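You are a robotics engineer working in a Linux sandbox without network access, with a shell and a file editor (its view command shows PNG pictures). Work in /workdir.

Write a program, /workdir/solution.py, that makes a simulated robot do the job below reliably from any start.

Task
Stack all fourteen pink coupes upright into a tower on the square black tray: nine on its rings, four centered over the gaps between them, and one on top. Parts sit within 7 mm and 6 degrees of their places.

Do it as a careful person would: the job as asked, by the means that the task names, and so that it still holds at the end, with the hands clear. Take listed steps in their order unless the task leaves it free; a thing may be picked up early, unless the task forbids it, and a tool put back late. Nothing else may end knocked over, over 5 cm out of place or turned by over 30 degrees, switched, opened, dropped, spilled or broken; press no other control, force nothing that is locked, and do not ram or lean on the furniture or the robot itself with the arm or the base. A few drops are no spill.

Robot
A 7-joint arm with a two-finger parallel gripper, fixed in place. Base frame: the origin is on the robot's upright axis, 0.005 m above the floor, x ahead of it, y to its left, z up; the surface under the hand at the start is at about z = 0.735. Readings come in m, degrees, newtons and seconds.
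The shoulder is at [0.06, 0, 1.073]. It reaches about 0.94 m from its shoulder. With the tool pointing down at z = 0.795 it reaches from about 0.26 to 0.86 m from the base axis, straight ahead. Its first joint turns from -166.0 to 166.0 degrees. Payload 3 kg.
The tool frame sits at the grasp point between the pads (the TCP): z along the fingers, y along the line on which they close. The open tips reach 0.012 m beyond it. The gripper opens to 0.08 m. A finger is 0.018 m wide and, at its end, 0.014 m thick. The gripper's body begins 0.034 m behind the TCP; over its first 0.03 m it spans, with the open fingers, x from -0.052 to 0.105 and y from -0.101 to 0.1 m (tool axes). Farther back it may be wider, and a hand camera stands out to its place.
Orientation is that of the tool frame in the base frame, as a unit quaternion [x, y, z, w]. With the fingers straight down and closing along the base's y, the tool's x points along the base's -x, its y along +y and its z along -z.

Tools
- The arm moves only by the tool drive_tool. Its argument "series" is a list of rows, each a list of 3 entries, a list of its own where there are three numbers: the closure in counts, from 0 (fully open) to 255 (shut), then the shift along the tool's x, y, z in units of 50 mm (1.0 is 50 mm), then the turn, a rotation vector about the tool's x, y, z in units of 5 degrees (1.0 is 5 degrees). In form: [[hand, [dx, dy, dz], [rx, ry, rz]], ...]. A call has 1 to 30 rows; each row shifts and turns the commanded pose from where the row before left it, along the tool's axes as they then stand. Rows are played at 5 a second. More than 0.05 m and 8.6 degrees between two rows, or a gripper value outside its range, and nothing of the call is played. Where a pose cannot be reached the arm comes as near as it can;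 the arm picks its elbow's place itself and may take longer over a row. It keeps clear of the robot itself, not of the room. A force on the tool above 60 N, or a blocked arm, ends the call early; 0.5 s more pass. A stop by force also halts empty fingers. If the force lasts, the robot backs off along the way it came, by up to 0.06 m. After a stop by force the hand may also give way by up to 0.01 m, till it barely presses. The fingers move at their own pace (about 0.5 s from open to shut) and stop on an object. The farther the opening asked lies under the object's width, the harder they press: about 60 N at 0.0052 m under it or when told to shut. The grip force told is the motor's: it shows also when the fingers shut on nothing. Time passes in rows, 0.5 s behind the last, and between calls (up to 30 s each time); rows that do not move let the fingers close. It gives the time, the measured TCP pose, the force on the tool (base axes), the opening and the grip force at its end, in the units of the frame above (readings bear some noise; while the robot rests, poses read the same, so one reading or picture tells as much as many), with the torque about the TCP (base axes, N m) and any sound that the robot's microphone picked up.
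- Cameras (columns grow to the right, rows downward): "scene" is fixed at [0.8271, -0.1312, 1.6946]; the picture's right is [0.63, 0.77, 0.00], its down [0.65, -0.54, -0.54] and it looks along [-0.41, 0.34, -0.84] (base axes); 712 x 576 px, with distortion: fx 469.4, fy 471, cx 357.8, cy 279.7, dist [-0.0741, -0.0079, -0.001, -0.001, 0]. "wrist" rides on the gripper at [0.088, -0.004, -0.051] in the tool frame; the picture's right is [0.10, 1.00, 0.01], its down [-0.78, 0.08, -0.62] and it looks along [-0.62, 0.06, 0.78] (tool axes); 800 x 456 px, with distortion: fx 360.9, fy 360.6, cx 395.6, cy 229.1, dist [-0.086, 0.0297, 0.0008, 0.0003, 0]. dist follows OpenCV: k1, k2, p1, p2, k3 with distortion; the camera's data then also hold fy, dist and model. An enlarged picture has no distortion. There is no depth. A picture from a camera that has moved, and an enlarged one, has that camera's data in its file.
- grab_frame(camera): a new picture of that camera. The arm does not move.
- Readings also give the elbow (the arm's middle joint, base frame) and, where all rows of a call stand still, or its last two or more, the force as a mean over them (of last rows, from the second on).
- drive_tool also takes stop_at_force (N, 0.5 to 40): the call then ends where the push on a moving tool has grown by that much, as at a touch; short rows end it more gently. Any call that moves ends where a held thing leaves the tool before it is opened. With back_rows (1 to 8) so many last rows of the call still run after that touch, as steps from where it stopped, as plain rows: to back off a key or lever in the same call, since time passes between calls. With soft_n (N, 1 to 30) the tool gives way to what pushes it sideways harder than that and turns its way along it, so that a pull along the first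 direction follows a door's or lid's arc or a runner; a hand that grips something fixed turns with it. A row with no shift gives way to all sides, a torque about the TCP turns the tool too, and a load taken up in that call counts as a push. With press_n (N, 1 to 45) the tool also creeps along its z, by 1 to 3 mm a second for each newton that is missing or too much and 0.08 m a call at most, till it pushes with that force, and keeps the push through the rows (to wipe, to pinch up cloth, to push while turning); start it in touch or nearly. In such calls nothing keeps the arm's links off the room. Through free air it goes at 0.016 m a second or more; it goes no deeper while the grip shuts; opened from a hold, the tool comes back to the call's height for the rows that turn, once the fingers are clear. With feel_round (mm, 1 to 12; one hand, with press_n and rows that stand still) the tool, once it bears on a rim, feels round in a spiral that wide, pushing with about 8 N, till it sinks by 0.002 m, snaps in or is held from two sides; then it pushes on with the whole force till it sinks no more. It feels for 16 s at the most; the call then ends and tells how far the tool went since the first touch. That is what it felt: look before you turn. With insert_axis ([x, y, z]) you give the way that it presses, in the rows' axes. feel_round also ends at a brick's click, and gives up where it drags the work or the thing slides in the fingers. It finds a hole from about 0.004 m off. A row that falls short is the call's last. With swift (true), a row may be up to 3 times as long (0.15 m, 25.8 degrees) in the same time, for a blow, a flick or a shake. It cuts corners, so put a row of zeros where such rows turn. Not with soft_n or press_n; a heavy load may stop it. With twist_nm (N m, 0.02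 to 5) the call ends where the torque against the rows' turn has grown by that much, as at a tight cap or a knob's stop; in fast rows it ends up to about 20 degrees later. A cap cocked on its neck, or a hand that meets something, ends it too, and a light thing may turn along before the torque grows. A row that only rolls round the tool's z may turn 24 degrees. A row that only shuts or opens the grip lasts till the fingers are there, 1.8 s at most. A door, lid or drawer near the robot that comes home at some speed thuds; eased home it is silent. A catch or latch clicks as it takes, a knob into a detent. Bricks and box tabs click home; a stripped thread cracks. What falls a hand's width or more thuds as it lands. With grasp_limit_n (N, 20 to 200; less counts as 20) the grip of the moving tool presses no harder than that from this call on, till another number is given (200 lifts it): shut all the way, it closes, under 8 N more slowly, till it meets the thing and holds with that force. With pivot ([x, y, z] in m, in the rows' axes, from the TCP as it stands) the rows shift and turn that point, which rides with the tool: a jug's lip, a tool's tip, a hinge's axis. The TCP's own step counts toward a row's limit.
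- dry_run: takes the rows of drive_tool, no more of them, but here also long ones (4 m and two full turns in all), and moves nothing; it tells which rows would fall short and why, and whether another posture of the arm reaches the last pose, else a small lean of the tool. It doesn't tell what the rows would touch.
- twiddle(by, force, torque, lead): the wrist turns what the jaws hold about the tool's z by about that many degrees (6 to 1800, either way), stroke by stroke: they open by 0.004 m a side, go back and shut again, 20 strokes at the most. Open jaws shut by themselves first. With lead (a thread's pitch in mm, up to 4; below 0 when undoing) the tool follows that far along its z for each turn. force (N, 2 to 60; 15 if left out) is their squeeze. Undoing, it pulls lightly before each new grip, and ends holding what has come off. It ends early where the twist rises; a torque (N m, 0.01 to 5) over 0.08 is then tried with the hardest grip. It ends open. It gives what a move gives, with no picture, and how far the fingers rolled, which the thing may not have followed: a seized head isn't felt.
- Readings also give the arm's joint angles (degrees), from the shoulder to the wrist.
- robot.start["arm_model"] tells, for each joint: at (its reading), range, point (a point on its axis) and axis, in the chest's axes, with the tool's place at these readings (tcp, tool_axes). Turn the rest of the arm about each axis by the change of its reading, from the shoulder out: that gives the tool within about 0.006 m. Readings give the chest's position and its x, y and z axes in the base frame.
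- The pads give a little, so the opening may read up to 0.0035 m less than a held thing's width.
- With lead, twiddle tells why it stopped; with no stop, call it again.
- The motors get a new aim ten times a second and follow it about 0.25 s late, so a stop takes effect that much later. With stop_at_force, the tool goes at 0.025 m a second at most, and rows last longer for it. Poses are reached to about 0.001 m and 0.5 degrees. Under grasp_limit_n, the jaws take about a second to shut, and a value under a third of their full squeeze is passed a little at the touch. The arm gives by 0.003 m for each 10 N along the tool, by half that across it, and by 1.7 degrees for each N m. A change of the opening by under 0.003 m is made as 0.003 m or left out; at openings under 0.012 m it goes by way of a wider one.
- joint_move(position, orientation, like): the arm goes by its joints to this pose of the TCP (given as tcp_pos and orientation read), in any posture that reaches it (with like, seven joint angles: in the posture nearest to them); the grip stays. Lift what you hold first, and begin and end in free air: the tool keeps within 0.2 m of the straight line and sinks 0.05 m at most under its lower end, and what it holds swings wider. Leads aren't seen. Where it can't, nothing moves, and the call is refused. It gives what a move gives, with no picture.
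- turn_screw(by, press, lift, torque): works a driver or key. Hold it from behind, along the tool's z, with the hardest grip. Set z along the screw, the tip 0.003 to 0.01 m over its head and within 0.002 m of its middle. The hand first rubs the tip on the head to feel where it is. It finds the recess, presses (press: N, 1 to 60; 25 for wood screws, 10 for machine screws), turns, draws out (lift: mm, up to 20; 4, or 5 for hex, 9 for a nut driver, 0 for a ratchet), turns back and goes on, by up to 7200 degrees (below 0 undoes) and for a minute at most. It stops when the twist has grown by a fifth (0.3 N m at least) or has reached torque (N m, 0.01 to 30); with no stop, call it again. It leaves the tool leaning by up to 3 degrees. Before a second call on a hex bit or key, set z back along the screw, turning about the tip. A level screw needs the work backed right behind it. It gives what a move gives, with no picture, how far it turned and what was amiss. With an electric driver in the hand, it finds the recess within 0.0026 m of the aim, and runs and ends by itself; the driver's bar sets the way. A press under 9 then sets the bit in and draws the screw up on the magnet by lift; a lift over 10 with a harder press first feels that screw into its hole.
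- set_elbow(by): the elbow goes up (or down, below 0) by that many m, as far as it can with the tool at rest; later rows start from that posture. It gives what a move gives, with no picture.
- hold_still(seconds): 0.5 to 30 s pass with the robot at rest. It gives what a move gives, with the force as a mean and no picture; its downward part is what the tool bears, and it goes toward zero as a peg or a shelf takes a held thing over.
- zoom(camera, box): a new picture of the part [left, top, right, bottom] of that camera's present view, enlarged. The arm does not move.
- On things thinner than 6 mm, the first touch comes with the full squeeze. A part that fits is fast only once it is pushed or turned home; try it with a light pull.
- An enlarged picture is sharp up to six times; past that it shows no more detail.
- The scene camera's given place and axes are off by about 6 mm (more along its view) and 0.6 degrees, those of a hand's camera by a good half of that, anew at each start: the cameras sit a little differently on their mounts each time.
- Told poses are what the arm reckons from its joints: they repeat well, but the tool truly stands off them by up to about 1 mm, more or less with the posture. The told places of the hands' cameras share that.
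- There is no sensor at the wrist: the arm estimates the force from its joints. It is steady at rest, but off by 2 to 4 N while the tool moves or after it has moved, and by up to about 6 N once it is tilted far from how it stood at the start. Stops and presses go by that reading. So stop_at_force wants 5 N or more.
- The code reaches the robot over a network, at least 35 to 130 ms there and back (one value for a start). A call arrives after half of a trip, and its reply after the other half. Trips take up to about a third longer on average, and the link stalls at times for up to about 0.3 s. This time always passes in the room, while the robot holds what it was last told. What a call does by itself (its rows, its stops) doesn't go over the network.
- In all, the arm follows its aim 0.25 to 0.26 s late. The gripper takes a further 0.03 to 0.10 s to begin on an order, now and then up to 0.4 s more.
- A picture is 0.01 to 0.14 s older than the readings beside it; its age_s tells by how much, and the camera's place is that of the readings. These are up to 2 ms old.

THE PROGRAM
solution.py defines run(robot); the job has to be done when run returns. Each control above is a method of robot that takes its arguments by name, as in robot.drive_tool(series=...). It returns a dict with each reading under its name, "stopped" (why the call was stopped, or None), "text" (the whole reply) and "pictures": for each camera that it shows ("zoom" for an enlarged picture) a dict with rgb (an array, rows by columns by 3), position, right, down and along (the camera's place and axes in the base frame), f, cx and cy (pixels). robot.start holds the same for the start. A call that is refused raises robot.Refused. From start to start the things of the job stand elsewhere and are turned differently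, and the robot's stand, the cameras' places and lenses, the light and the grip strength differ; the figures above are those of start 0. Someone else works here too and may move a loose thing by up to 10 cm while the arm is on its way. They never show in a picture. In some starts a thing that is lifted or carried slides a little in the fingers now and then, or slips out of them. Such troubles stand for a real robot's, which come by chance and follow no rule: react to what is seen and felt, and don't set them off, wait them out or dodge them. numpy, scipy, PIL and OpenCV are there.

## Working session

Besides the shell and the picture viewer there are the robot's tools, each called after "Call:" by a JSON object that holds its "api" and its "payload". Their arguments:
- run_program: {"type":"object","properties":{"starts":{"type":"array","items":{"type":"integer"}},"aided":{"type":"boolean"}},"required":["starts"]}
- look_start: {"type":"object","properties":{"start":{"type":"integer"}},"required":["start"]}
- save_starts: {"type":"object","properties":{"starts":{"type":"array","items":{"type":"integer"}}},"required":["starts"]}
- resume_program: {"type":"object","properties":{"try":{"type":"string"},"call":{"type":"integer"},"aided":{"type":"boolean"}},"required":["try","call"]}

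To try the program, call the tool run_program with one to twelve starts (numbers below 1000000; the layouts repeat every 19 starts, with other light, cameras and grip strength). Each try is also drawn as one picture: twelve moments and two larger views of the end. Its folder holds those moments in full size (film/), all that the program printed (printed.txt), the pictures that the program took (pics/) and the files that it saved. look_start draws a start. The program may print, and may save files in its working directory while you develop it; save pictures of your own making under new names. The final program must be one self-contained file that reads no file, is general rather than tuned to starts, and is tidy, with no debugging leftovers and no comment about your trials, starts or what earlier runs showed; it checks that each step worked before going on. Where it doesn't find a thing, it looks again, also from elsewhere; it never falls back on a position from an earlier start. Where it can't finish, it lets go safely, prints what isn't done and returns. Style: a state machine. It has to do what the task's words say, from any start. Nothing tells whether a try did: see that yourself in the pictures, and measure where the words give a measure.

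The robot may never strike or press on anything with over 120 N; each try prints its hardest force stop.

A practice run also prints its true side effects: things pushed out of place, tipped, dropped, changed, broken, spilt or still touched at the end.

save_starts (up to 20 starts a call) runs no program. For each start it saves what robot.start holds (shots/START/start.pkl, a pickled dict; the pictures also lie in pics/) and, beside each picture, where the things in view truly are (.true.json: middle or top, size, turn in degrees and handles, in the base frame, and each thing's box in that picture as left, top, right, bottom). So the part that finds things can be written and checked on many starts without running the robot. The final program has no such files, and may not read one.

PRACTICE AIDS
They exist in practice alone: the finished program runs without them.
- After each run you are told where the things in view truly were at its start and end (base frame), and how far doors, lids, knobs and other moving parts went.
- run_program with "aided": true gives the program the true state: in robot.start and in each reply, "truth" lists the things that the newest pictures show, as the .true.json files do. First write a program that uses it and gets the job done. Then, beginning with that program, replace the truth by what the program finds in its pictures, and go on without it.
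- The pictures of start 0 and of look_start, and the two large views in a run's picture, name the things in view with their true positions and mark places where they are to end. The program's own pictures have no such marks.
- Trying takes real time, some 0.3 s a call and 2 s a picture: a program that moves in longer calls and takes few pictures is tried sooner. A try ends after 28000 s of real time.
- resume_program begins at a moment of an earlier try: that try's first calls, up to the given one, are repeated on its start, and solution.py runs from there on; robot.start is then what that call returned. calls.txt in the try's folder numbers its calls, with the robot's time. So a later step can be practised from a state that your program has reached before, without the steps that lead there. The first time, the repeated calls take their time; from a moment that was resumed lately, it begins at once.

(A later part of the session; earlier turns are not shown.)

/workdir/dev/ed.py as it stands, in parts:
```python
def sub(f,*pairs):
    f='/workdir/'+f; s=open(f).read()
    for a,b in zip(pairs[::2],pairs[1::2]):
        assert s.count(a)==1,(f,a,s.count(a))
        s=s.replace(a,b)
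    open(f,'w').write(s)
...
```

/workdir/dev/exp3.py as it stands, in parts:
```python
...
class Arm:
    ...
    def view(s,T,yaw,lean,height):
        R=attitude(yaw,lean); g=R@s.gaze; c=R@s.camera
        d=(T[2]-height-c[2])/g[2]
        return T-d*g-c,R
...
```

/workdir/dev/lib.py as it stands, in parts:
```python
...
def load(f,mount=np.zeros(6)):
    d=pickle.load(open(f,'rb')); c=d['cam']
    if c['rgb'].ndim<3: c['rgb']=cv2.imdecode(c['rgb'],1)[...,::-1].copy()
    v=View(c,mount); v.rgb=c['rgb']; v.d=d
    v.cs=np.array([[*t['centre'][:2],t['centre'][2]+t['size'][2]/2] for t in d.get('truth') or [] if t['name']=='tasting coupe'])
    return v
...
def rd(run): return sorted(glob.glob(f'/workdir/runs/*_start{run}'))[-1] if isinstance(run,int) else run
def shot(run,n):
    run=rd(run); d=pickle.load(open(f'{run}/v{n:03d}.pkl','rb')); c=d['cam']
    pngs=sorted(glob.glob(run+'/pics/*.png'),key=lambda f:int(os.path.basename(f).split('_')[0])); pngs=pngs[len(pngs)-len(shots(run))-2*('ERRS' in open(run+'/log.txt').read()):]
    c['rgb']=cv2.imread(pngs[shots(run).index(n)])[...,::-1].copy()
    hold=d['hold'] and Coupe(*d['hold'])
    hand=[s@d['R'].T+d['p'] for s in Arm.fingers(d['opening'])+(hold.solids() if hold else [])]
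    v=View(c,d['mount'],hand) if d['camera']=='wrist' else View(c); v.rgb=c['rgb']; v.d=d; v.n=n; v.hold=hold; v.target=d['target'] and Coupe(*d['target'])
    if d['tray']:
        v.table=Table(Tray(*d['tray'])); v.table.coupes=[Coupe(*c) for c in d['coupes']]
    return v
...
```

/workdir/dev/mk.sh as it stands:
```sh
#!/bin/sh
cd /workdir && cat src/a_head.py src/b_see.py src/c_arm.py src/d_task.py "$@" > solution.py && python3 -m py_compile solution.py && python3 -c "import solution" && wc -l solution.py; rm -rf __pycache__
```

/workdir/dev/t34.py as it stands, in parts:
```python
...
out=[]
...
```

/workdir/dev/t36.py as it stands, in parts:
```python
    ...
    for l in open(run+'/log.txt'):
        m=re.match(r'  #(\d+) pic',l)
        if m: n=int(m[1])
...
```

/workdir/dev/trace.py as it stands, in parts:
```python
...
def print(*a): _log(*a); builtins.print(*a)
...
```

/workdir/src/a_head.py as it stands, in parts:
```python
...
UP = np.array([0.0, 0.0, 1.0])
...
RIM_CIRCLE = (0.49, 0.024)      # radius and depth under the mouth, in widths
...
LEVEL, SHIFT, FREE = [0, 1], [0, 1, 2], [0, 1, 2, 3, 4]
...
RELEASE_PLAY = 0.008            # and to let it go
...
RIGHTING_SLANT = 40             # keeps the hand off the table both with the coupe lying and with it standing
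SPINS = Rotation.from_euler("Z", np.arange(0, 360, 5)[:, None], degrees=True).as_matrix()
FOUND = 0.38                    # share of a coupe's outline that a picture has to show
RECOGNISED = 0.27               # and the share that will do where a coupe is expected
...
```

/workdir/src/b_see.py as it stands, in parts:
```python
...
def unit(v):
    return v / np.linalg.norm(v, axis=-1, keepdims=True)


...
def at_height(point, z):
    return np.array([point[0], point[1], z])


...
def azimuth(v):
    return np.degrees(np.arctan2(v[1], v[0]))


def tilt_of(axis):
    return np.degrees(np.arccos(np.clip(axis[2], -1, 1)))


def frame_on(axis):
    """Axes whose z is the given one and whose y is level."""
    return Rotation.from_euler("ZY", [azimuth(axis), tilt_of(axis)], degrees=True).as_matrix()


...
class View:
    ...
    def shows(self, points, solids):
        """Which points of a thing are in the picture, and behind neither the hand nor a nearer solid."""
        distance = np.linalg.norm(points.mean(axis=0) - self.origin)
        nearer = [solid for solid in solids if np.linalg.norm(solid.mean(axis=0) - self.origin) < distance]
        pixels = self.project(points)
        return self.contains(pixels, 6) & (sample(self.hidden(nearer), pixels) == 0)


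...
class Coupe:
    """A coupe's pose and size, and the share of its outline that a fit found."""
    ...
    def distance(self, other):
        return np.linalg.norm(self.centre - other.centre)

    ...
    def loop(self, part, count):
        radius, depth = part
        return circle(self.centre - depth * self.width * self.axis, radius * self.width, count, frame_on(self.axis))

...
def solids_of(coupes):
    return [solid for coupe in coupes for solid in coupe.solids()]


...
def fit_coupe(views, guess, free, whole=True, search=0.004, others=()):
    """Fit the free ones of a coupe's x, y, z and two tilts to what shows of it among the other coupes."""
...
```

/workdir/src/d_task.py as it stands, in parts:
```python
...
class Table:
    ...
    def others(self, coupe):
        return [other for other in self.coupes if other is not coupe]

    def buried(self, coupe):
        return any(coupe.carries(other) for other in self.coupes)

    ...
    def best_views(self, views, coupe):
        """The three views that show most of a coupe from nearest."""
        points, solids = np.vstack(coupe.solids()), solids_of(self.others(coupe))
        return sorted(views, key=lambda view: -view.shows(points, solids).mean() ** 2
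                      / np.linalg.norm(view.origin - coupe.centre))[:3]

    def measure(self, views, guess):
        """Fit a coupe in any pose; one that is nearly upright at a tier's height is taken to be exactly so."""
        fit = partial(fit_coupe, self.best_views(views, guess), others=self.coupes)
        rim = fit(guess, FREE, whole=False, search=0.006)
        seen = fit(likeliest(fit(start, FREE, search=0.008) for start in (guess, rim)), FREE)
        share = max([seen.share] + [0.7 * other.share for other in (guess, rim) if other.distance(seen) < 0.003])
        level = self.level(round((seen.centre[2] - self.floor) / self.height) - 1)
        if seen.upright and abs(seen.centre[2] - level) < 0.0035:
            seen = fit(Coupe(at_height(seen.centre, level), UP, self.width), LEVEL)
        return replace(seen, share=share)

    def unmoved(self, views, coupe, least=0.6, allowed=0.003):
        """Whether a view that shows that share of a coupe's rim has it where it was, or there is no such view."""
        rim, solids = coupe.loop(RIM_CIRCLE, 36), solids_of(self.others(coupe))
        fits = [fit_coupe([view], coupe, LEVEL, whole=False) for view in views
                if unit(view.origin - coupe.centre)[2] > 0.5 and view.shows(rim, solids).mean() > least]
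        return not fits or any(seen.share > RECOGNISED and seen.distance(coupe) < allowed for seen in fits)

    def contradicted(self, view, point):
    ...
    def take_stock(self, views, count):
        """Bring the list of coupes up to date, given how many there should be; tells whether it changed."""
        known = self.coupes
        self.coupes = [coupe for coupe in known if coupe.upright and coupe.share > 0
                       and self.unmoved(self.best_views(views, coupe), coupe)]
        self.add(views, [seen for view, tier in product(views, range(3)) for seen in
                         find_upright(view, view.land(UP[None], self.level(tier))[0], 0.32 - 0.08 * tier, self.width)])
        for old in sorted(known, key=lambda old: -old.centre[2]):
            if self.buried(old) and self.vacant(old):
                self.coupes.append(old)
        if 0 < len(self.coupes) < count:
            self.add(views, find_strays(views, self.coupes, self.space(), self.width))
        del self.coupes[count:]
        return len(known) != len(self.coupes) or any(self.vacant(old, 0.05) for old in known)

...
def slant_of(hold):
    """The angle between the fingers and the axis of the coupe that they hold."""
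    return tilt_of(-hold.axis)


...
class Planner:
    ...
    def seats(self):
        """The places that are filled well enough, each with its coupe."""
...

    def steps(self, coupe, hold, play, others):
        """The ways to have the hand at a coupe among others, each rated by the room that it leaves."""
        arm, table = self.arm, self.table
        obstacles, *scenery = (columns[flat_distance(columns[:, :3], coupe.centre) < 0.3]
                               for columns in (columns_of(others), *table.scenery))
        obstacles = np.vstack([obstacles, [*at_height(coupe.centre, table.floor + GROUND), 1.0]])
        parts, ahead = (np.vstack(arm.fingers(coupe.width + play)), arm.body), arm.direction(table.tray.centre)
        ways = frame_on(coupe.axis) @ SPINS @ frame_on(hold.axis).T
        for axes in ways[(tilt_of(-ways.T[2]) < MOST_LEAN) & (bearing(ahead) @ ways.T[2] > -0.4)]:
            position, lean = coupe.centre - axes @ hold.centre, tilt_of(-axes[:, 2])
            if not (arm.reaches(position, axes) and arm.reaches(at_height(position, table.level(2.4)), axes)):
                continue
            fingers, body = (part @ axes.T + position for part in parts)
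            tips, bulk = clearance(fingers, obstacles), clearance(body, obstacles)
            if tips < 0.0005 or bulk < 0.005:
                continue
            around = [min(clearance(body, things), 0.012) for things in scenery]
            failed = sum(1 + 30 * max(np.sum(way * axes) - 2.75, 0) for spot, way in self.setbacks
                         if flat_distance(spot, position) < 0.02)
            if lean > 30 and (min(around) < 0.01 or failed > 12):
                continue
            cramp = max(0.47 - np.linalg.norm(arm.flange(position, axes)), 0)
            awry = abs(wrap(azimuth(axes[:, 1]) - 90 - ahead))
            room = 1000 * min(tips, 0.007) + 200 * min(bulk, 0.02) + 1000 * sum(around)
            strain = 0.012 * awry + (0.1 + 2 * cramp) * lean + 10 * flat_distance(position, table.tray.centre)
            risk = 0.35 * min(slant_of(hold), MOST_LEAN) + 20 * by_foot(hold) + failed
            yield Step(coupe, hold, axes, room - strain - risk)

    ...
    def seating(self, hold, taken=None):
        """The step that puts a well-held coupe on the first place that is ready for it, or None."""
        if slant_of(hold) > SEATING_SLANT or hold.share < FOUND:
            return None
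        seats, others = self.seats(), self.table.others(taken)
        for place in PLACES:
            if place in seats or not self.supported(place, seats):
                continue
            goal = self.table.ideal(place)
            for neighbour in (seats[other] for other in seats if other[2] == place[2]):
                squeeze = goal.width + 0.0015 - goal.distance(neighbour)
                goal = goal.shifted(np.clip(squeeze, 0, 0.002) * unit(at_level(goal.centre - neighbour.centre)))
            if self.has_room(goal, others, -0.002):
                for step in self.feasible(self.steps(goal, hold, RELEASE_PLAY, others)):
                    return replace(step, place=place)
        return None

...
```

View /workdir/dev/m.png

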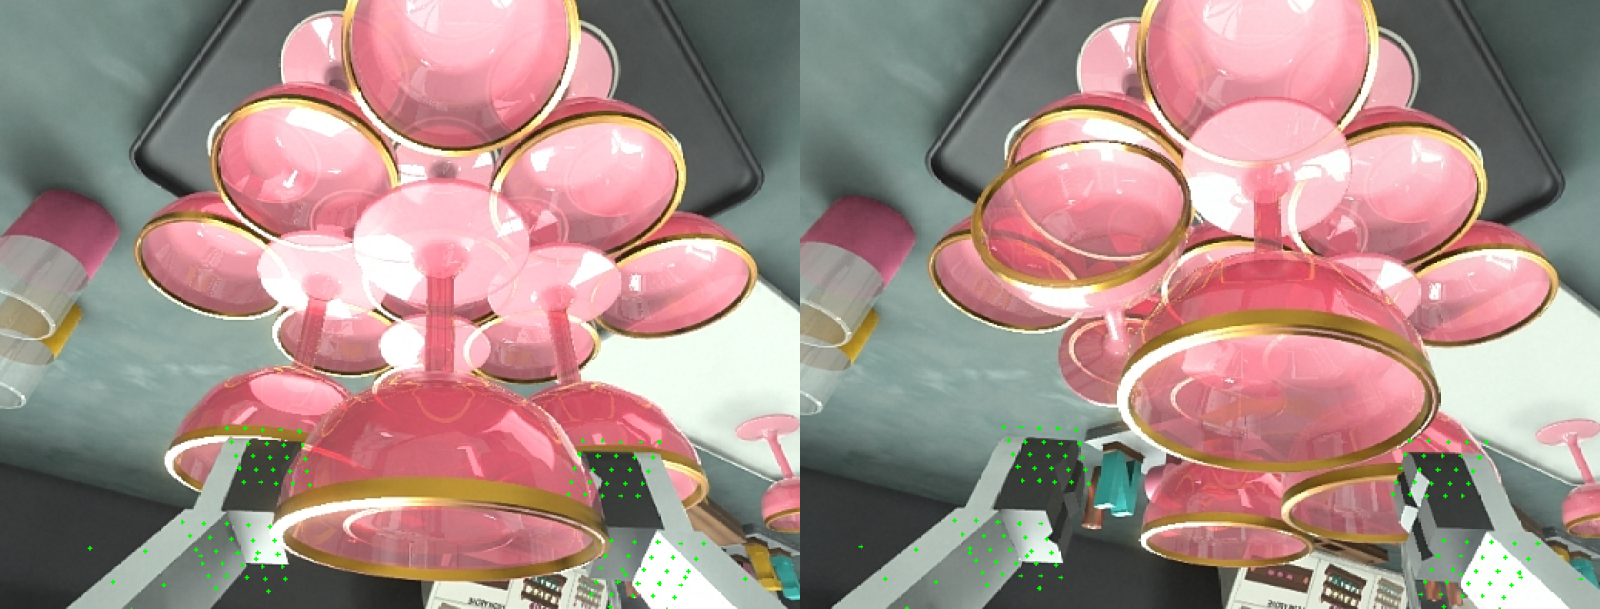

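```bash
cd /workdir/dev; cat ed.py; cp -r ../src src_027; cat > e1.py <<'E'
from ed import *
D='src/d_task.py'
sub('src/a_head.py','''SPINS = Rotation.from_euler("Z", np.arange(0, 360, 5)[:, None], degrees=True).as_matrix()
''','')
sub(D,'''    def steps(self, coupe, hold, play, others):''','''    def steps(self, coupe, hold, play, others, margin=0.0005):''')
sub(D,'''        ways = frame_on(coupe.axis) @ SPINS @ frame_on(hold.axis).T
''','''        first = frame_on(coupe.axis) @ frame_on(hold.axis).T
        spins = table.tray.yaw - azimuth(first[:, 1]) + np.arange(0, 360, 5)
        ways = Rotation.from_rotvec(spins[:, None] * coupe.axis, degrees=True).as_matrix() @ first
''')
sub(D,'if tips < 0.0005 or','if tips < margin or')
sub(D,'''        seats, others = self.seats(), self.table.others(taken)
        for place''','''        seats, others = self.seats(), self.table.others(taken)
        margin = 0.0035 if slant_of(hold) > 4 or abs(hold.centre[0]) > 0.002 else 0.0005
        for place''')
sub(D,'self.steps(goal, hold, RELEASE_PLAY, others)','self.steps(goal, hold, RELEASE_PLAY, others, margin)')
sub(D,'''        """Fit a coupe in any pose; one that is nearly upright at a tier's height is taken to be exactly so."""''',
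'''        """Fit a coupe in any pose; it is taken to stand level on a tier if that explains the views about as well."""''')
sub(D,'''        if seen.upright and abs(seen.centre[2] - level) < 0.0035:
            seen = fit(Coupe(at_height(seen.centre, level), UP, self.width), LEVEL)
''','''        if tilt_of(seen.axis) < 8 and abs(seen.centre[2] - level) < 0.0035:
            standing = fit(Coupe(at_height(seen.centre, level), UP, self.width), LEVEL)
            if seen.upright or standing.share > 0.8 * seen.share:
                seen = standing
''')
sub(D,'''        """Whether a view that shows that share of a coupe's rim has it where it was, or there is no such view."""
        rim, solids = coupe.loop(RIM_CIRCLE, 36), solids_of(self.others(coupe))
        fits = [fit_coupe([view], coupe, LEVEL, whole=False) for view in views
                if unit(view.origin - coupe.centre)[2] > 0.5 and view.shows(rim, solids).mean() > least]
        return not fits or any(seen.share > RECOGNISED and seen.distance(coupe) < allowed for seen in fits)
''','''        """Whether a view has a coupe's rim where it was, or none would show that share of it."""
        rim, solids = coupe.loop(RIM_CIRCLE, 36), solids_of(self.others(coupe))
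        views = [view for view in views if unit(view.origin - coupe.centre)[2] > 0.5]
        fits = (fit_coupe([view], coupe, LEVEL, whole=False) for view in views)
        return (all(view.shows(rim, solids).mean() <= least for view in views)
                or any(seen.share > RECOGNISED and seen.distance(coupe) < allowed for seen in fits))
''')
E
python e1.py; cat > t42.py <<'E'
from lib import *
import re
run=int(sys.argv[1]); L=open(rd(run)+'/log.txt').read().split('\n'); ns=[]
for l in L:
    if l=='SURVEY': ns=[]
    m=re.match(r'  #(\d+) pic',l)
    if m: ns.append(int(m[1]))
    if 'STOCK' in l and re.search(r' t[1-9] ',l):
        vs=[shot(run,n) for n in ns]; t=vs[0].table
        for c in t.coupes: c.share=.6
        print(ns[0],'unmoved',[int(t.unmoved(t.best_views(vs,c),c)) for c in t.coupes])
        print('   measure',[(round(tilt_of(m.axis)),round(1000*m.distance(c),1)) for c in t.coupes for m in [t.measure(vs,c)]].__repr__().replace('np.float64',''))
E
OMP_NUM_THREADS=1 python t42.py 84
```

```text
def sub(f,*pairs):
    f='/workdir/'+f; s=open(f).read()
    for a,b in zip(pairs[::2],pairs[1::2]):
        assert s.count(a)==1,(f,a,s.count(a))
        s=s.replace(a,b)
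    open(f,'w').write(s)
def span(f,a,b,new):
    f='/workdir/'+f; s=open(f).read(); assert s.count(a)==1,(a,s.count(a))
    i=s.index(a); j=s.index(b,i+1) if b else len(s)
    open(f,'w').write(s[:i]+new+s[j:])
301 unmoved [1, 1, 1, 1, 1, 1, 1, 1, 1, 1, 1, 1, 1, 1]
   measure [(0, (0.4)), (8, (20.0)), (0, (1.8)), (0, (0.5)), (0, (0.6)), (0, (1.0)), (3, (6.8)), (0, (0.5)), (4, (3.1)), (0, (1.2)), (0, (0.8)), (0, (1.2)), (0, (0.9)), (0, (0.9))]
536 unmoved [1, 1, 1, 1, 1, 1, 1, 1, 1, 1, 1, 1, 1, 1]
   measure [(0, (0.2)), (0, (2.3)), (0, (0.8)), (2, (4.2)), (3, (7.0)), (0, (0.9)), (4, (3.2)), (0, (1.3)), (0, (0.0)), (0, (1.4)), (0, (0.4)), (0, (1.2)), (0, (0.6)), (0, (1.1))]
771 unmoved [1, 1, 1, 1, 1, 1, 1, 1, 1, 1, 1, 1, 1, 1]
   measure [(0, (0.6)), (0, (1.3)), (2, (4.8)), (3, (6.7)), (0, (0.5)), (4, (3.3)), (0, (1.0)), (0, (2.2)), (0, (1.3)), (21, (8.3)), (0, (0.3)), (0, (1.3)), (0, (1.2)), (0, (0.9))]
972 unmoved [1, 1, 1, 1, 1, 1, 1, 1, 1, 1, 1, 1, 1, 1]
   measure [(0, (0.3)), (0, (0.3)), (3, (5.6)), (2, (7.4)), (0, (0.7)), (4, (3.1)), (0, (1.3)), (12, (18.0)), (44, (19.0)), (0, (1.2)), (0, (0.5)), (0, (0.9)), (0, (0.6)), (0, (0.9))]
```

```bash
cd /workdir/dev; nproc; cat > t43.py <<'E'
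from lib import *
import re
from multiprocessing import Pool
def job(run):
    L=open(run+'/log.txt').read().split('\n'); ns=[]; out=[]; tot=0
    for l in L:
        if l=='SURVEY': ns=[]
        m=re.match(r'  #(\d+) pic',l)
        if m: ns.append(int(m[1]))
        if 'STOCK' in l and len(ns)==7:
            d=pickle.load(open(f'{run}/v{ns[0]:03d}.pkl','rb'))
            if not d['coupes'] or np.ptp([c[0][2] for c in d['coupes'] if c[1][2]>.99])<.05: continue
            vs=[shot(run,n) for n in ns]; t=vs[0].table
            for c in t.coupes:
                if t.buried(c):
                    tot+=1; bv=t.best_views(vs,c); f=fit_coupe(bv,c,LEVEL,others=t.others(c)); u=t.unmoved(bv,c)
                    if not u or f.share<.35 or f.distance(c)>.0025: out.append((ns[0],np.round(c.centre*1000).tolist(),bool(u),round(float(f.share),2),round(1000*float(f.distance(c)),1)))
    return run[-11:],tot,out
with Pool(4) as p:
    for r in p.imap(job,sorted(glob.glob('/workdir/runs/02[2-57]_*'))): print(*r)
E
OMP_NUM_THREADS=1 python t43.py
```

```text
2
022_start54 0 []
022_start62 0 []
022_start63 0 []
022_start65 0 []
023_start62 22 [(295, [391.0, 349.0, 828.0], True, 0.06, 2.9), (295, [435.0, 397.0, 828.0], True, 0.0, 0.0), (295, [348.0, 303.0, 828.0], True, 0.32, 1.3), (295, [481.0, 354.0, 828.0], True, 0.34, 1.8), (295, [305.0, 346.0, 828.0], True, 0.45, 2.9), (326, [391.0, 349.0, 828.0], True, 0.05, 6.3), (326, [435.0, 397.0, 828.0], True, 0.0, 0.0), (326, [305.0, 346.0, 828.0], True, 0.47, 2.7), (326, [438.0, 351.0, 905.0], True, 0.46, 3.9)]
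024_start63 22 [(327, [466.0, 353.0, 827.0], True, 0.07, 3.7), (327, [512.0, 396.0, 827.0], True, 0.07, 1.6), (357, [466.0, 353.0, 827.0], True, 0.06, 3.5), (357, [512.0, 396.0, 827.0], True, 0.06, 1.4)]
024_start69 39 [(514, [463.0, 449.0, 827.0], True, 0.34, 1.2), (514, [513.0, 487.0, 827.0], True, 0.21, 1.6), (547, [463.0, 449.0, 827.0], True, 0.05, 1.1), (547, [513.0, 487.0, 827.0], True, 0.18, 1.6), (547, [412.0, 410.0, 827.0], True, 0.34, 0.4), (592, [463.0, 449.0, 827.0], True, 0.06, 0.8), (592, [513.0, 487.0, 827.0], True, 0.17, 2.3), (592, [502.0, 398.0, 827.0], True, 0.32, 0.7), (592, [412.0, 410.0, 827.0], True, 0.33, 0.6), (622, [463.0, 449.0, 827.0], True, 0.06, 0.9), (622, [513.0, 487.0, 827.0], True, 0.15, 2.3), (622, [502.0, 398.0, 827.0], True, 0.34, 0.9), (622, [412.0, 410.0, 827.0], True, 0.34, 0.6)]
024_start70 76 [(354, [359.0, 299.0, 833.0], True, 0.07, 0.6), (354, [412.0, 336.0, 833.0], True, 0.0, 0.0), (354, [304.0, 262.0, 833.0], True, 0.34, 1.3), (393, [359.0, 299.0, 833.0], True, 0.06, 0.6), (393, [412.0, 336.0, 833.0], True, 0.0, 0.0), (393, [304.0, 262.0, 833.0], True, 0.31, 1.1), (424, [359.0, 299.0, 833.0], True, 0.0, 0.0), (424, [412.0, 336.0, 833.0], True, 0.0, 0.0), (424, [304.0, 262.0, 833.0], True, 0.33, 1.3), (455, [359.0, 299.0, 833.0], True, 0.06, 0.8), (455, [412.0, 336.0, 833.0], True, 0.0, 0.0), (455, [321.0, 352.0, 833.0], True, 0.49, 2.6), (455, [304.0, 262.0, 833.0], True, 0.34, 1.1), (486, [359.0, 299.0, 833.0], True, 0.0, 0.0), (486, [412.0, 336.0, 833.0], True, 0.0, 0.0), (486, [321.0, 352.0, 833.0], False, 0.49, 3.6), (486, [304.0, 262.0, 833.0], True, 0.35, 1.2), (737, [412.0, 336.0, 833.0], True, 0.0, 0.0), (737, [304.0, 262.0, 833.0], True, 0.35, 1.2), (737, [357.0, 299.0, 833.0], True, 0.06, 0.7), (789, [412.0, 336.0,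 833.0], True, 0.0, 0.0), (789, [357.0, 299.0, 833.0], True, 0.06, 0.4), (834, [412.0, 336.0, 833.0], True, 0.0, 0.0), (834, [304.0, 262.0, 833.0], True, 0.33, 1.3), (834, [357.0, 299.0, 833.0], True, 0.07, 2.3)]
024_start71 35 [(324, [491.0, 476.0, 832.0], True, 0.07, 0.6), (324, [524.0, 532.0, 832.0], True, 0.18, 2.8), (324, [547.0, 444.0, 832.0], True, 0.34, 1.3), (344, [491.0, 476.0, 832.0], True, 0.07, 0.7), (344, [524.0, 532.0, 832.0], True, 0.17, 1.7), (344, [548.0, 444.0, 832.0], True, 0.33, 0.8), (373, [491.0, 476.0, 832.0], True, 0.06, 0.6), (373, [524.0, 532.0, 832.0], True, 0.18, 2.0), (373, [548.0, 444.0, 832.0], True, 0.33, 0.4)]
024_start72 9 [(437, [594.0, 388.0, 822.0], True, 0.05, 2.4), (437, [541.0, 350.0, 822.0], True, 0.0, 0.0)]
024_start73 30 [(399, [360.0, 356.0, 816.0], True, 0.33, 1.0), (399, [414.0, 385.0, 816.0], True, 0.15, 2.8), (399, [391.0, 306.0, 816.0], True, 0.34, 0.3), (399, [384.0, 438.0, 816.0], True, 0.45, 2.5), (432, [360.0, 356.0, 816.0], True, 0.05, 1.7), (432, [414.0, 385.0, 816.0], True, 0.13, 2.8), (432, [391.0, 306.0, 816.0], True, 0.34, 0.8), (487, [360.0, 356.0, 816.0], True, 0.05, 0.5), (487, [414.0, 385.0, 816.0], True, 0.11, 3.2), (487, [391.0, 306.0, 816.0], True, 0.34, 0.4)]
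024_start74 40 [(447, [358.0, 290.0, 828.0], True, 0.06, 0.8), (447, [398.0, 338.0, 828.0], True, 0.11, 2.1), (447, [319.0, 242.0, 828.0], True, 0.29, 0.7), (487, [358.0, 290.0, 828.0], True, 0.06, 0.7), (487, [398.0, 338.0, 828.0], True, 0.12, 1.9), (487, [319.0, 242.0, 828.0], True, 0.29, 0.8), (527, [358.0, 290.0, 828.0], True, 0.05, 0.7), (527, [398.0, 338.0, 828.0], True, 0.12, 2.1), (527, [319.0, 242.0, 828.0], True, 0.28, 0.8), (556, [358.0, 290.0, 828.0], True, 0.0, 0.0), (556, [398.0, 338.0, 828.0], True, 0.14, 2.3), (556, [319.0, 242.0, 828.0], True, 0.28, 0.7)]
024_start75 77 [(358, [510.0, 418.0, 815.0], True, 0.06, 2.9), (403, [471.0, 378.0, 815.0], True, 0.33, 0.5), (403, [510.0, 418.0, 815.0], True, 0.06, 1.0), (427, [471.0, 378.0, 815.0], True, 0.35, 0.3), (427, [510.0, 418.0, 815.0], True, 0.06, 2.6), (459, [471.0, 378.0, 815.0], True, 0.06, 0.4), (459, [510.0, 418.0, 815.0], True, 0.05, 2.2), (514, [471.0, 378.0, 815.0], True, 0.04, 1.0), (514, [510.0, 418.0, 815.0], True, 0.06, 3.3), (514, [430.0, 418.0, 815.0], True, 0.27, 0.2), (514, [512.0, 339.0, 815.0], True, 0.29, 0.3), (514, [472.0, 299.0, 815.0], True, 0.32, 0.6), (542, [471.0, 378.0, 815.0], True, 0.06, 0.8), (542, [510.0, 418.0, 815.0], True, 0.05, 2.7), (584, [471.0, 378.0, 815.0], True, 0.07, 3.6), (584, [510.0, 418.0, 815.0], True, 0.05, 2.8), (613, [471.0, 378.0, 815.0], True, 0.0, 0.0), (613, [510.0, 418.0, 815.0], True, 0.05, 1.1)]
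025_start70 39 [(442, [415.0, 294.0, 833.0], True, 0.31, 0.7), (442, [467.0, 331.0, 833.0], True, 0.07, 1.3), (508, [415.0, 294.0, 833.0], True, 0.0, 0.0), (508, [361.0, 256.0, 833.0], True, 0.29, 1.3), (508, [467.0, 331.0, 833.0], True, 0.0, 0.0), (547, [415.0, 294.0, 833.0], True, 0.07, 5.5), (547, [361.0, 256.0, 833.0], True, 0.28, 1.4), (547, [467.0, 331.0, 833.0], True, 0.0, 0.0), (604, [415.0, 294.0, 833.0], True, 0.0, 0.0), (604, [361.0, 256.0, 833.0], True, 0.28, 1.2), (604, [467.0, 331.0, 833.0], True, 0.0, 0.0)]
025_start72 31 [(451, [541.0, 350.0, 822.0], True, 0.06, 0.6), (451, [594.0, 388.0, 822.0], True, 0.0, 0.0), (498, [541.0, 350.0, 822.0], True, 0.05, 1.1), (498, [594.0, 388.0, 822.0], True, 0.0, 0.0), (527, [541.0, 350.0, 822.0], True, 0.06, 0.6), (527, [594.0, 388.0, 822.0], True, 0.05, 2.5)]
025_start76 18 [(543, [472.0, 443.0, 809.0], True, 0.06, 0.6), (543, [390.0, 363.0, 809.0], True, 0.29, 1.1), (543, [431.0, 403.0, 809.0], True, 0.0, 0.0), (577, [472.0, 443.0, 809.0], True, 0.06, 3.1), (577, [390.0, 363.0, 809.0], True, 0.3, 0.7), (577, [431.0, 403.0, 809.0], True, 0.0, 0.0)]
025_start77 26 [(349, [455.0, 333.0, 821.0], True, 0.0, 0.0), (349, [486.0, 388.0, 821.0], True, 0.0, 0.0), (349, [423.0, 278.0, 821.0], True, 0.31, 0.1), (349, [478.0, 247.0, 821.0], True, 0.35, 0.1), (405, [455.0, 333.0, 821.0], True, 0.0, 0.0), (405, [486.0, 388.0, 821.0], True, 0.0, 0.0), (405, [423.0, 278.0, 821.0], True, 0.29, 0.3), (405, [478.0, 247.0, 821.0], True, 0.34, 0.2)]
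025_start78 22 [(358, [481.0, 322.0, 822.0], True, 0.1, 0.5), (358, [536.0, 347.0, 822.0], True, 0.0, 0.0), (387, [481.0, 322.0, 822.0], True, 0.09, 0.6), (387, [536.0, 347.0, 822.0], True, 0.0, 0.0)]
025_start79 40 [(398, [330.0, 364.0, 818.0], True, 0.07, 1.5), (398, [379.0, 406.0, 818.0], True, 0.05, 2.6), (453, [330.0, 364.0, 818.0], True, 0.07, 3.7), (453, [379.0, 406.0, 818.0], True, 0.06, 1.6), (453, [281.0, 323.0, 818.0], True, 0.31, 0.8), (494, [330.0, 364.0, 818.0], True, 0.06, 3.9), (494, [379.0, 406.0, 818.0], True, 0.07, 1.6), (494, [281.0, 323.0, 818.0], True, 0.34, 1.1), (554, [330.0, 364.0, 818.0], True, 0.07, 1.9), (554, [379.0, 406.0, 818.0], True, 0.0, 0.0), (554, [281.0, 323.0, 818.0], True, 0.34, 1.0)]
025_start80 28 [(406, [387.0, 370.0, 806.0], True, 0.31, 0.2), (406, [414.0, 446.0, 806.0], True, 0.25, 0.6), (455, [363.0, 422.0, 806.0], True, 0.09, 1.4), (455, [387.0, 370.0, 806.0], True, 0.29, 0.4), (455, [414.0, 446.0, 806.0], True, 0.33, 0.9), (455, [310.0, 397.0, 806.0], True, 0.32, 0.6), (455, [334.0, 346.0, 806.0], True, 0.34, 0.4), (484, [363.0, 422.0, 806.0], True, 0.09, 1.5), (484, [387.0, 370.0, 806.0], True, 0.28, 0.5), (484, [414.0, 446.0, 806.0], True, 0.31, 1.0), (484, [310.0, 397.0, 806.0], True, 0.3, 0.9), (484, [334.0, 346.0, 806.0], True, 0.33, 0.4)]
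025_start83 40 [(366, [413.0, 347.0, 815.0], True, 0.0, 0.0), (366, [453.0, 393.0, 815.0], True, 0.08, 0.8), (366, [367.0, 388.0, 815.0], True, 0.35, 0.5), (366, [374.0, 300.0, 815.0], True, 0.34, 0.3), (366, [407.0, 434.0, 815.0], True, 0.34, 0.7), (366, [419.0, 261.0, 815.0], True, 0.33, 0.4), (406, [413.0, 347.0, 815.0], True, 0.0, 0.0), (406, [453.0, 393.0, 815.0], True, 0.1, 0.8), (406, [459.0, 308.0, 815.0], True, 0.35, 0.6), (406, [374.0, 300.0, 815.0], True, 0.34, 0.5), (406, [499.0, 353.0, 815.0], True, 0.33, 0.7), (406, [419.0, 261.0, 815.0], True, 0.32, 0.3), (447, [413.0, 347.0, 815.0], True, 0.0, 0.0), (447, [453.0, 393.0, 815.0], True, 0.08, 0.6), (447, [459.0, 308.0, 815.0], True, 0.33, 0.2), (447, [374.0, 300.0, 815.0], True, 0.33, 0.4), (447, [407.0, 434.0, 815.0], True, 0.35, 0.7), (447, [499.0, 353.0, 815.0], True, 0.34, 1.3), (447, [419.0, 261.0, 815.0], True, 0.34, 0.3), (476, [413.0, 347.0, 815.0], True, 0.0, 0.0), (476, [453.0, 393.0, 815.0], True, 0.09, 0.8), (476, [367.0, 388.0, 815.0], True, 0.35, 0.4), (476, [374.0, 300.0, 815.0], True, 0.35, 0.5), (476, [407.0, 434.0, 815.0], True, 0.34, 0.6), (476, [499.0, 353.0, 815.0], True, 0.35, 1.1), (476, [419.0, 261.0, 815.0], True, 0.33, 0.3)]
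027_start81 31 [(448, [390.0, 352.0, 828.0], True, 0.0, 0.0), (448, [434.0, 398.0, 828.0], True, 0.08, 3.0), (448, [348.0, 306.0, 828.0], True, 0.34, 0.7), (516, [390.0, 352.0, 828.0], True, 0.06, 3.6), (516, [434.0, 398.0, 828.0], True, 0.07, 2.6), (516, [348.0, 306.0, 828.0], True, 0.33, 0.6), (576, [390.0, 352.0, 828.0], True, 0.0, 0.0), (576, [434.0, 398.0, 828.0], True, 0.06, 3.4)]
027_start82 45 [(297, [512.0, 396.0, 828.0], True, 0.12, 3.2), (363, [512.0, 396.0, 828.0], True, 0.09, 1.7), (424, [465.0, 354.0, 828.0], True, 0.08, 0.8), (424, [512.0, 396.0, 828.0], True, 0.06, 2.6), (424, [419.0, 311.0, 828.0], True, 0.32, 0.5), (460, [465.0, 354.0, 828.0], True, 0.0, 0.0), (460, [512.0, 396.0, 828.0], True, 0.07, 2.5), (460, [419.0, 311.0, 828.0], True, 0.33, 0.3), (516, [465.0, 354.0, 828.0], True, 0.08, 0.9), (516, [512.0, 396.0, 828.0], True, 0.0, 0.0), (516, [419.0, 311.0, 828.0], True, 0.32, 0.4)]
027_start84 36 [(301, [495.0, 509.0, 817.0], True, 0.06, 5.0), (301, [530.0, 553.0, 817.0], True, 0.09, 1.8), (536, [530.0, 553.0, 817.0], True, 0.06, 2.3), (536, [541.0, 473.0, 817.0], True, 0.33, 0.7), (536, [460.0, 464.0, 817.0], True, 0.32, 0.7), (536, [415.0, 500.0, 817.0], True, 0.34, 1.6), (536, [495.0, 508.0, 817.0], True, 0.0, 0.0), (771, [460.0, 464.0, 817.0], True, 0.33, 0.7), (771, [485.0, 588.0, 817.0], True, 0.5, 2.6), (771, [415.0, 500.0, 817.0], True, 0.35, 1.7), (771, [496.0, 508.0, 817.0], True, 0.0, 0.0), (771, [529.0, 556.0, 817.0], True, 0.08, 1.1), (972, [541.0, 473.0, 817.0], True, 0.32, 0.6), (972, [485.0, 588.0, 817.0], True, 0.5, 2.6), (972, [415.0, 500.0, 817.0], True, 0.35, 1.7), (972, [496.0, 508.0, 817.0], True, 0.08, 2.0), (972, [529.0, 556.0, 817.0], True, 0.0, 0.0)]
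027_start85 30 [(328, [522.0, 434.0, 814.0], False, 0.21, 0.4), (328, [573.0, 467.0, 814.0], True, 0.05, 1.9), (328, [556.0, 380.0, 814.0], True, 0.34, 0.3), (328, [607.0, 415.0, 814.0], False, 0.55, 5.1), (666, [522.0, 434.0, 814.0], True, 0.09, 1.1), (666, [572.0, 467.0, 814.0], True, 0.12, 1.1), (720, [522.0, 434.0, 814.0], True, 0.08, 1.6), (720, [572.0, 467.0, 814.0], True, 0.12, 1.1)]
027_start86 31 [(328, [470.0, 508.0, 809.0], True, 0.1, 1.5), (328, [521.0, 537.0, 809.0], True, 0.17, 1.7), (328, [444.0, 559.0, 809.0], True, 0.41, 2.7), (328, [499.0, 458.0, 809.0], True, 0.24, 0.7), (328, [420.0, 481.0, 809.0], True, 0.34, 0.4), (328, [494.0, 588.0, 809.0], True, 0.43, 2.7), (350, [470.0, 508.0, 809.0], True, 0.09, 0.3), (350, [521.0, 537.0, 809.0], True, 0.14, 2.1), (350, [499.0, 458.0, 809.0], True, 0.25, 0.6), (350, [420.0, 481.0, 809.0], True, 0.34, 0.7), (350, [494.0, 588.0, 809.0], True, 0.41, 2.8), (379, [470.0, 508.0, 809.0], True, 0.1, 0.6), (379, [521.0, 537.0, 809.0], True, 0.16, 1.7), (379, [499.0, 458.0, 809.0], True, 0.25, 0.6), (379, [420.0, 481.0, 809.0], True, 0.33, 0.5), (379, [494.0, 588.0, 809.0], True, 0.41, 2.8)]
027_start87 52 [(273, [443.0, 344.0, 810.0], True, 0.35, 0.4), (273, [490.0, 380.0, 810.0], True, 0.12, 1.8), (314, [443.0, 344.0, 810.0], True, 0.34, 1.2), (314, [490.0, 380.0, 810.0], True, 0.09, 1.2), (314, [398.0, 307.0, 810.0], True, 0.34, 0.4), (351, [443.0, 344.0, 810.0], True, 0.34, 1.2), (351, [490.0, 380.0, 810.0], True, 0.12, 0.7), (351, [398.0, 307.0, 810.0], True, 0.32, 0.6), (395, [443.0, 344.0, 810.0], True, 0.31, 0.8), (395, [490.0, 380.0, 810.0], True, 0.11, 1.6), (395, [398.0, 307.0, 810.0], True, 0.35, 0.3), (452, [443.0, 344.0, 810.0], True, 0.05, 0.5), (452, [490.0, 380.0, 810.0], True, 0.06, 1.3), (452, [398.0,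 307.0, 810.0], True, 0.27, 0.5), (506, [443.0, 344.0, 810.0], True, 0.07, 1.5), (506, [490.0, 380.0, 810.0], True, 0.0, 0.0), (506, [398.0, 307.0, 810.0], True, 0.29, 0.4)]
027_start88 80 [(303, [463.0, 450.0, 828.0], True, 0.34, 0.7), (337, [424.0, 500.0, 828.0], False, 0.5, 4.0), (389, [463.0, 450.0, 828.0], True, 0.34, 0.8), (389, [514.0, 487.0, 828.0], True, 0.1, 0.6), (448, [463.0, 450.0, 828.0], True, 0.34, 0.9), (448, [514.0, 487.0, 828.0], True, 0.08, 2.5), (481, [463.0, 450.0, 828.0], True, 0.07, 2.0), (481, [514.0, 487.0, 828.0], True, 0.06, 1.7), (481, [412.0, 411.0, 828.0], True, 0.31, 0.5), (528, [463.0, 450.0, 828.0], True, 0.07, 4.7), (528, [514.0, 487.0, 828.0], True, 0.07, 1.8), (528, [412.0, 411.0, 828.0], True, 0.31, 0.6), (556, [463.0, 450.0, 828.0], True, 0.07, 2.1), (556, [514.0, 487.0, 828.0], True, 0.05, 0.6), (556, [412.0, 411.0, 828.0], True, 0.3, 0.4), (609, [463.0, 450.0, 828.0], True, 0.07, 2.1), (609, [514.0, 487.0, 828.0], True, 0.06, 1.2), (649, [463.0, 450.0, 828.0], True, 0.06, 2.0), (649, [514.0, 487.0, 828.0], True, 0.07, 1.3), (649, [412.0, 411.0, 828.0], True, 0.33, 0.4), (701, [463.0, 450.0, 828.0], True, 0.06, 2.0), (701, [514.0, 487.0, 828.0], True, 0.0, 0.0), (701, [412.0, 411.0, 828.0], True, 0.29, 0.5)]
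027_start89 40 [(336, [413.0, 294.0, 833.0], True, 0.08, 0.3), (336, [467.0, 330.0, 833.0], True, 0.06, 2.3), (336, [360.0, 256.0, 833.0], True, 0.32, 0.8), (385, [413.0, 294.0, 833.0], True, 0.06, 2.8), (385, [467.0, 330.0, 833.0], True, 0.07, 2.3), (385, [360.0, 256.0, 833.0], True, 0.35, 0.9), (429, [413.0, 294.0, 833.0], True, 0.07, 0.4), (429, [467.0, 330.0, 833.0], True, 0.07, 2.5), (429, [360.0, 256.0, 833.0], True, 0.34, 0.7), (488, [413.0, 294.0, 833.0], True, 0.07, 1.7), (488, [467.0, 330.0, 833.0], True, 0.0, 0.0), (488, [360.0, 256.0, 833.0], True, 0.34, 0.7)]
```

```bash
cd /workdir/dev; cat > e2.py <<'E'
from ed import *
D='src/d_task.py'
sub(D,'''    def unmoved(self, views, coupe, least=0.6, allowed=0.003):''','''    def unmoved(self, views, coupe, least, allowed):''')
sub(D,'''        self.coupes = [coupe for coupe in known if coupe.upright and coupe.share > 0
                       and self.unmoved(self.best_views(views, coupe), coupe)]
''','''        self.coupes = [old for old in known if old.upright and old.share > 0
                       and self.unmoved(self.best_views(views, old), old, 0.6, 0.0045 if self.buried(old) else 0.003)]
''')
E
python e2.py; OMP_NUM_THREADS=1 timeout 500 python sim.py 'range(0,19)' 2>&1 | tail -22 | cut -c1-160; cd ..; dev/mk.sh dev/trace.py; tail -3 solution.py | cut -c1-100
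```

```text
0 17 ok   sss D sss D ssssss L96 L104 P48 s P48 s 24s
1 13 ok   sssssssss D ssss L88 P40 D P40 s 19s
2 17 ok   s D L104 ssssssssssss P48 s 10s
3 17 ok   ss D L104 sssssssssss P48 s 9s
4 16 ok   sssssss D ssss D s L88 P40 s P40 s 11s
5 15 ok   D L88 P48 ssssssssss D ss8 P40 s 8s
6 13 ok   ssss D L88 P40 ss D L104 P40 ssssssss 14s
7 18 ok   ssssssss D ssss D P P P P L104 ssss P40 s P40 s 21s
8 16 ok   sss D P48 sssssssssss 6s
9 13 ok   ssss D ssssssss D L104 L88 P40 s P48 s 20s
10 16 ok   ss D s D P48 ssssssssss P48 s 11s
11 6 ok   sssssssssss D ss L88 P40 s 9s
12 15 ok   sssssssssssss D L88 P40 s 7s
13 17 ok   ssssssssss D s D s L96 L88 P40 s P40 s 13s
14 6 ok   sssss D s L88 sss D ssss P48 s L88 P40 s 12s
15 18 ok   sssssssss D ss D s8 L88 P40 s P40 s 12s
16 14 ok   ssssss D ssss D s8 s8 L80 L88 P48 s P48 s 14s
17 16 ok   s D s P48 D L80 ssssssssss P48 s 12s
18 17 ok   ss D s L88 P48 sssssssssss 8s
1525 solution.py
        tray=Tray(np.array(tr['centre']),tr['yaw'],tr['size'][0]*.2773).facing(b.table.tray.yaw); H=
        E=[min((round(1000*float(np.linalg.norm(at_height(tray.spot(i,j),z0+k*H)-c['centre'])),1),c[
        _log('ERRS',E); print('WORST',max(e[0] for e in E),max(e[1] for e in E))
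```

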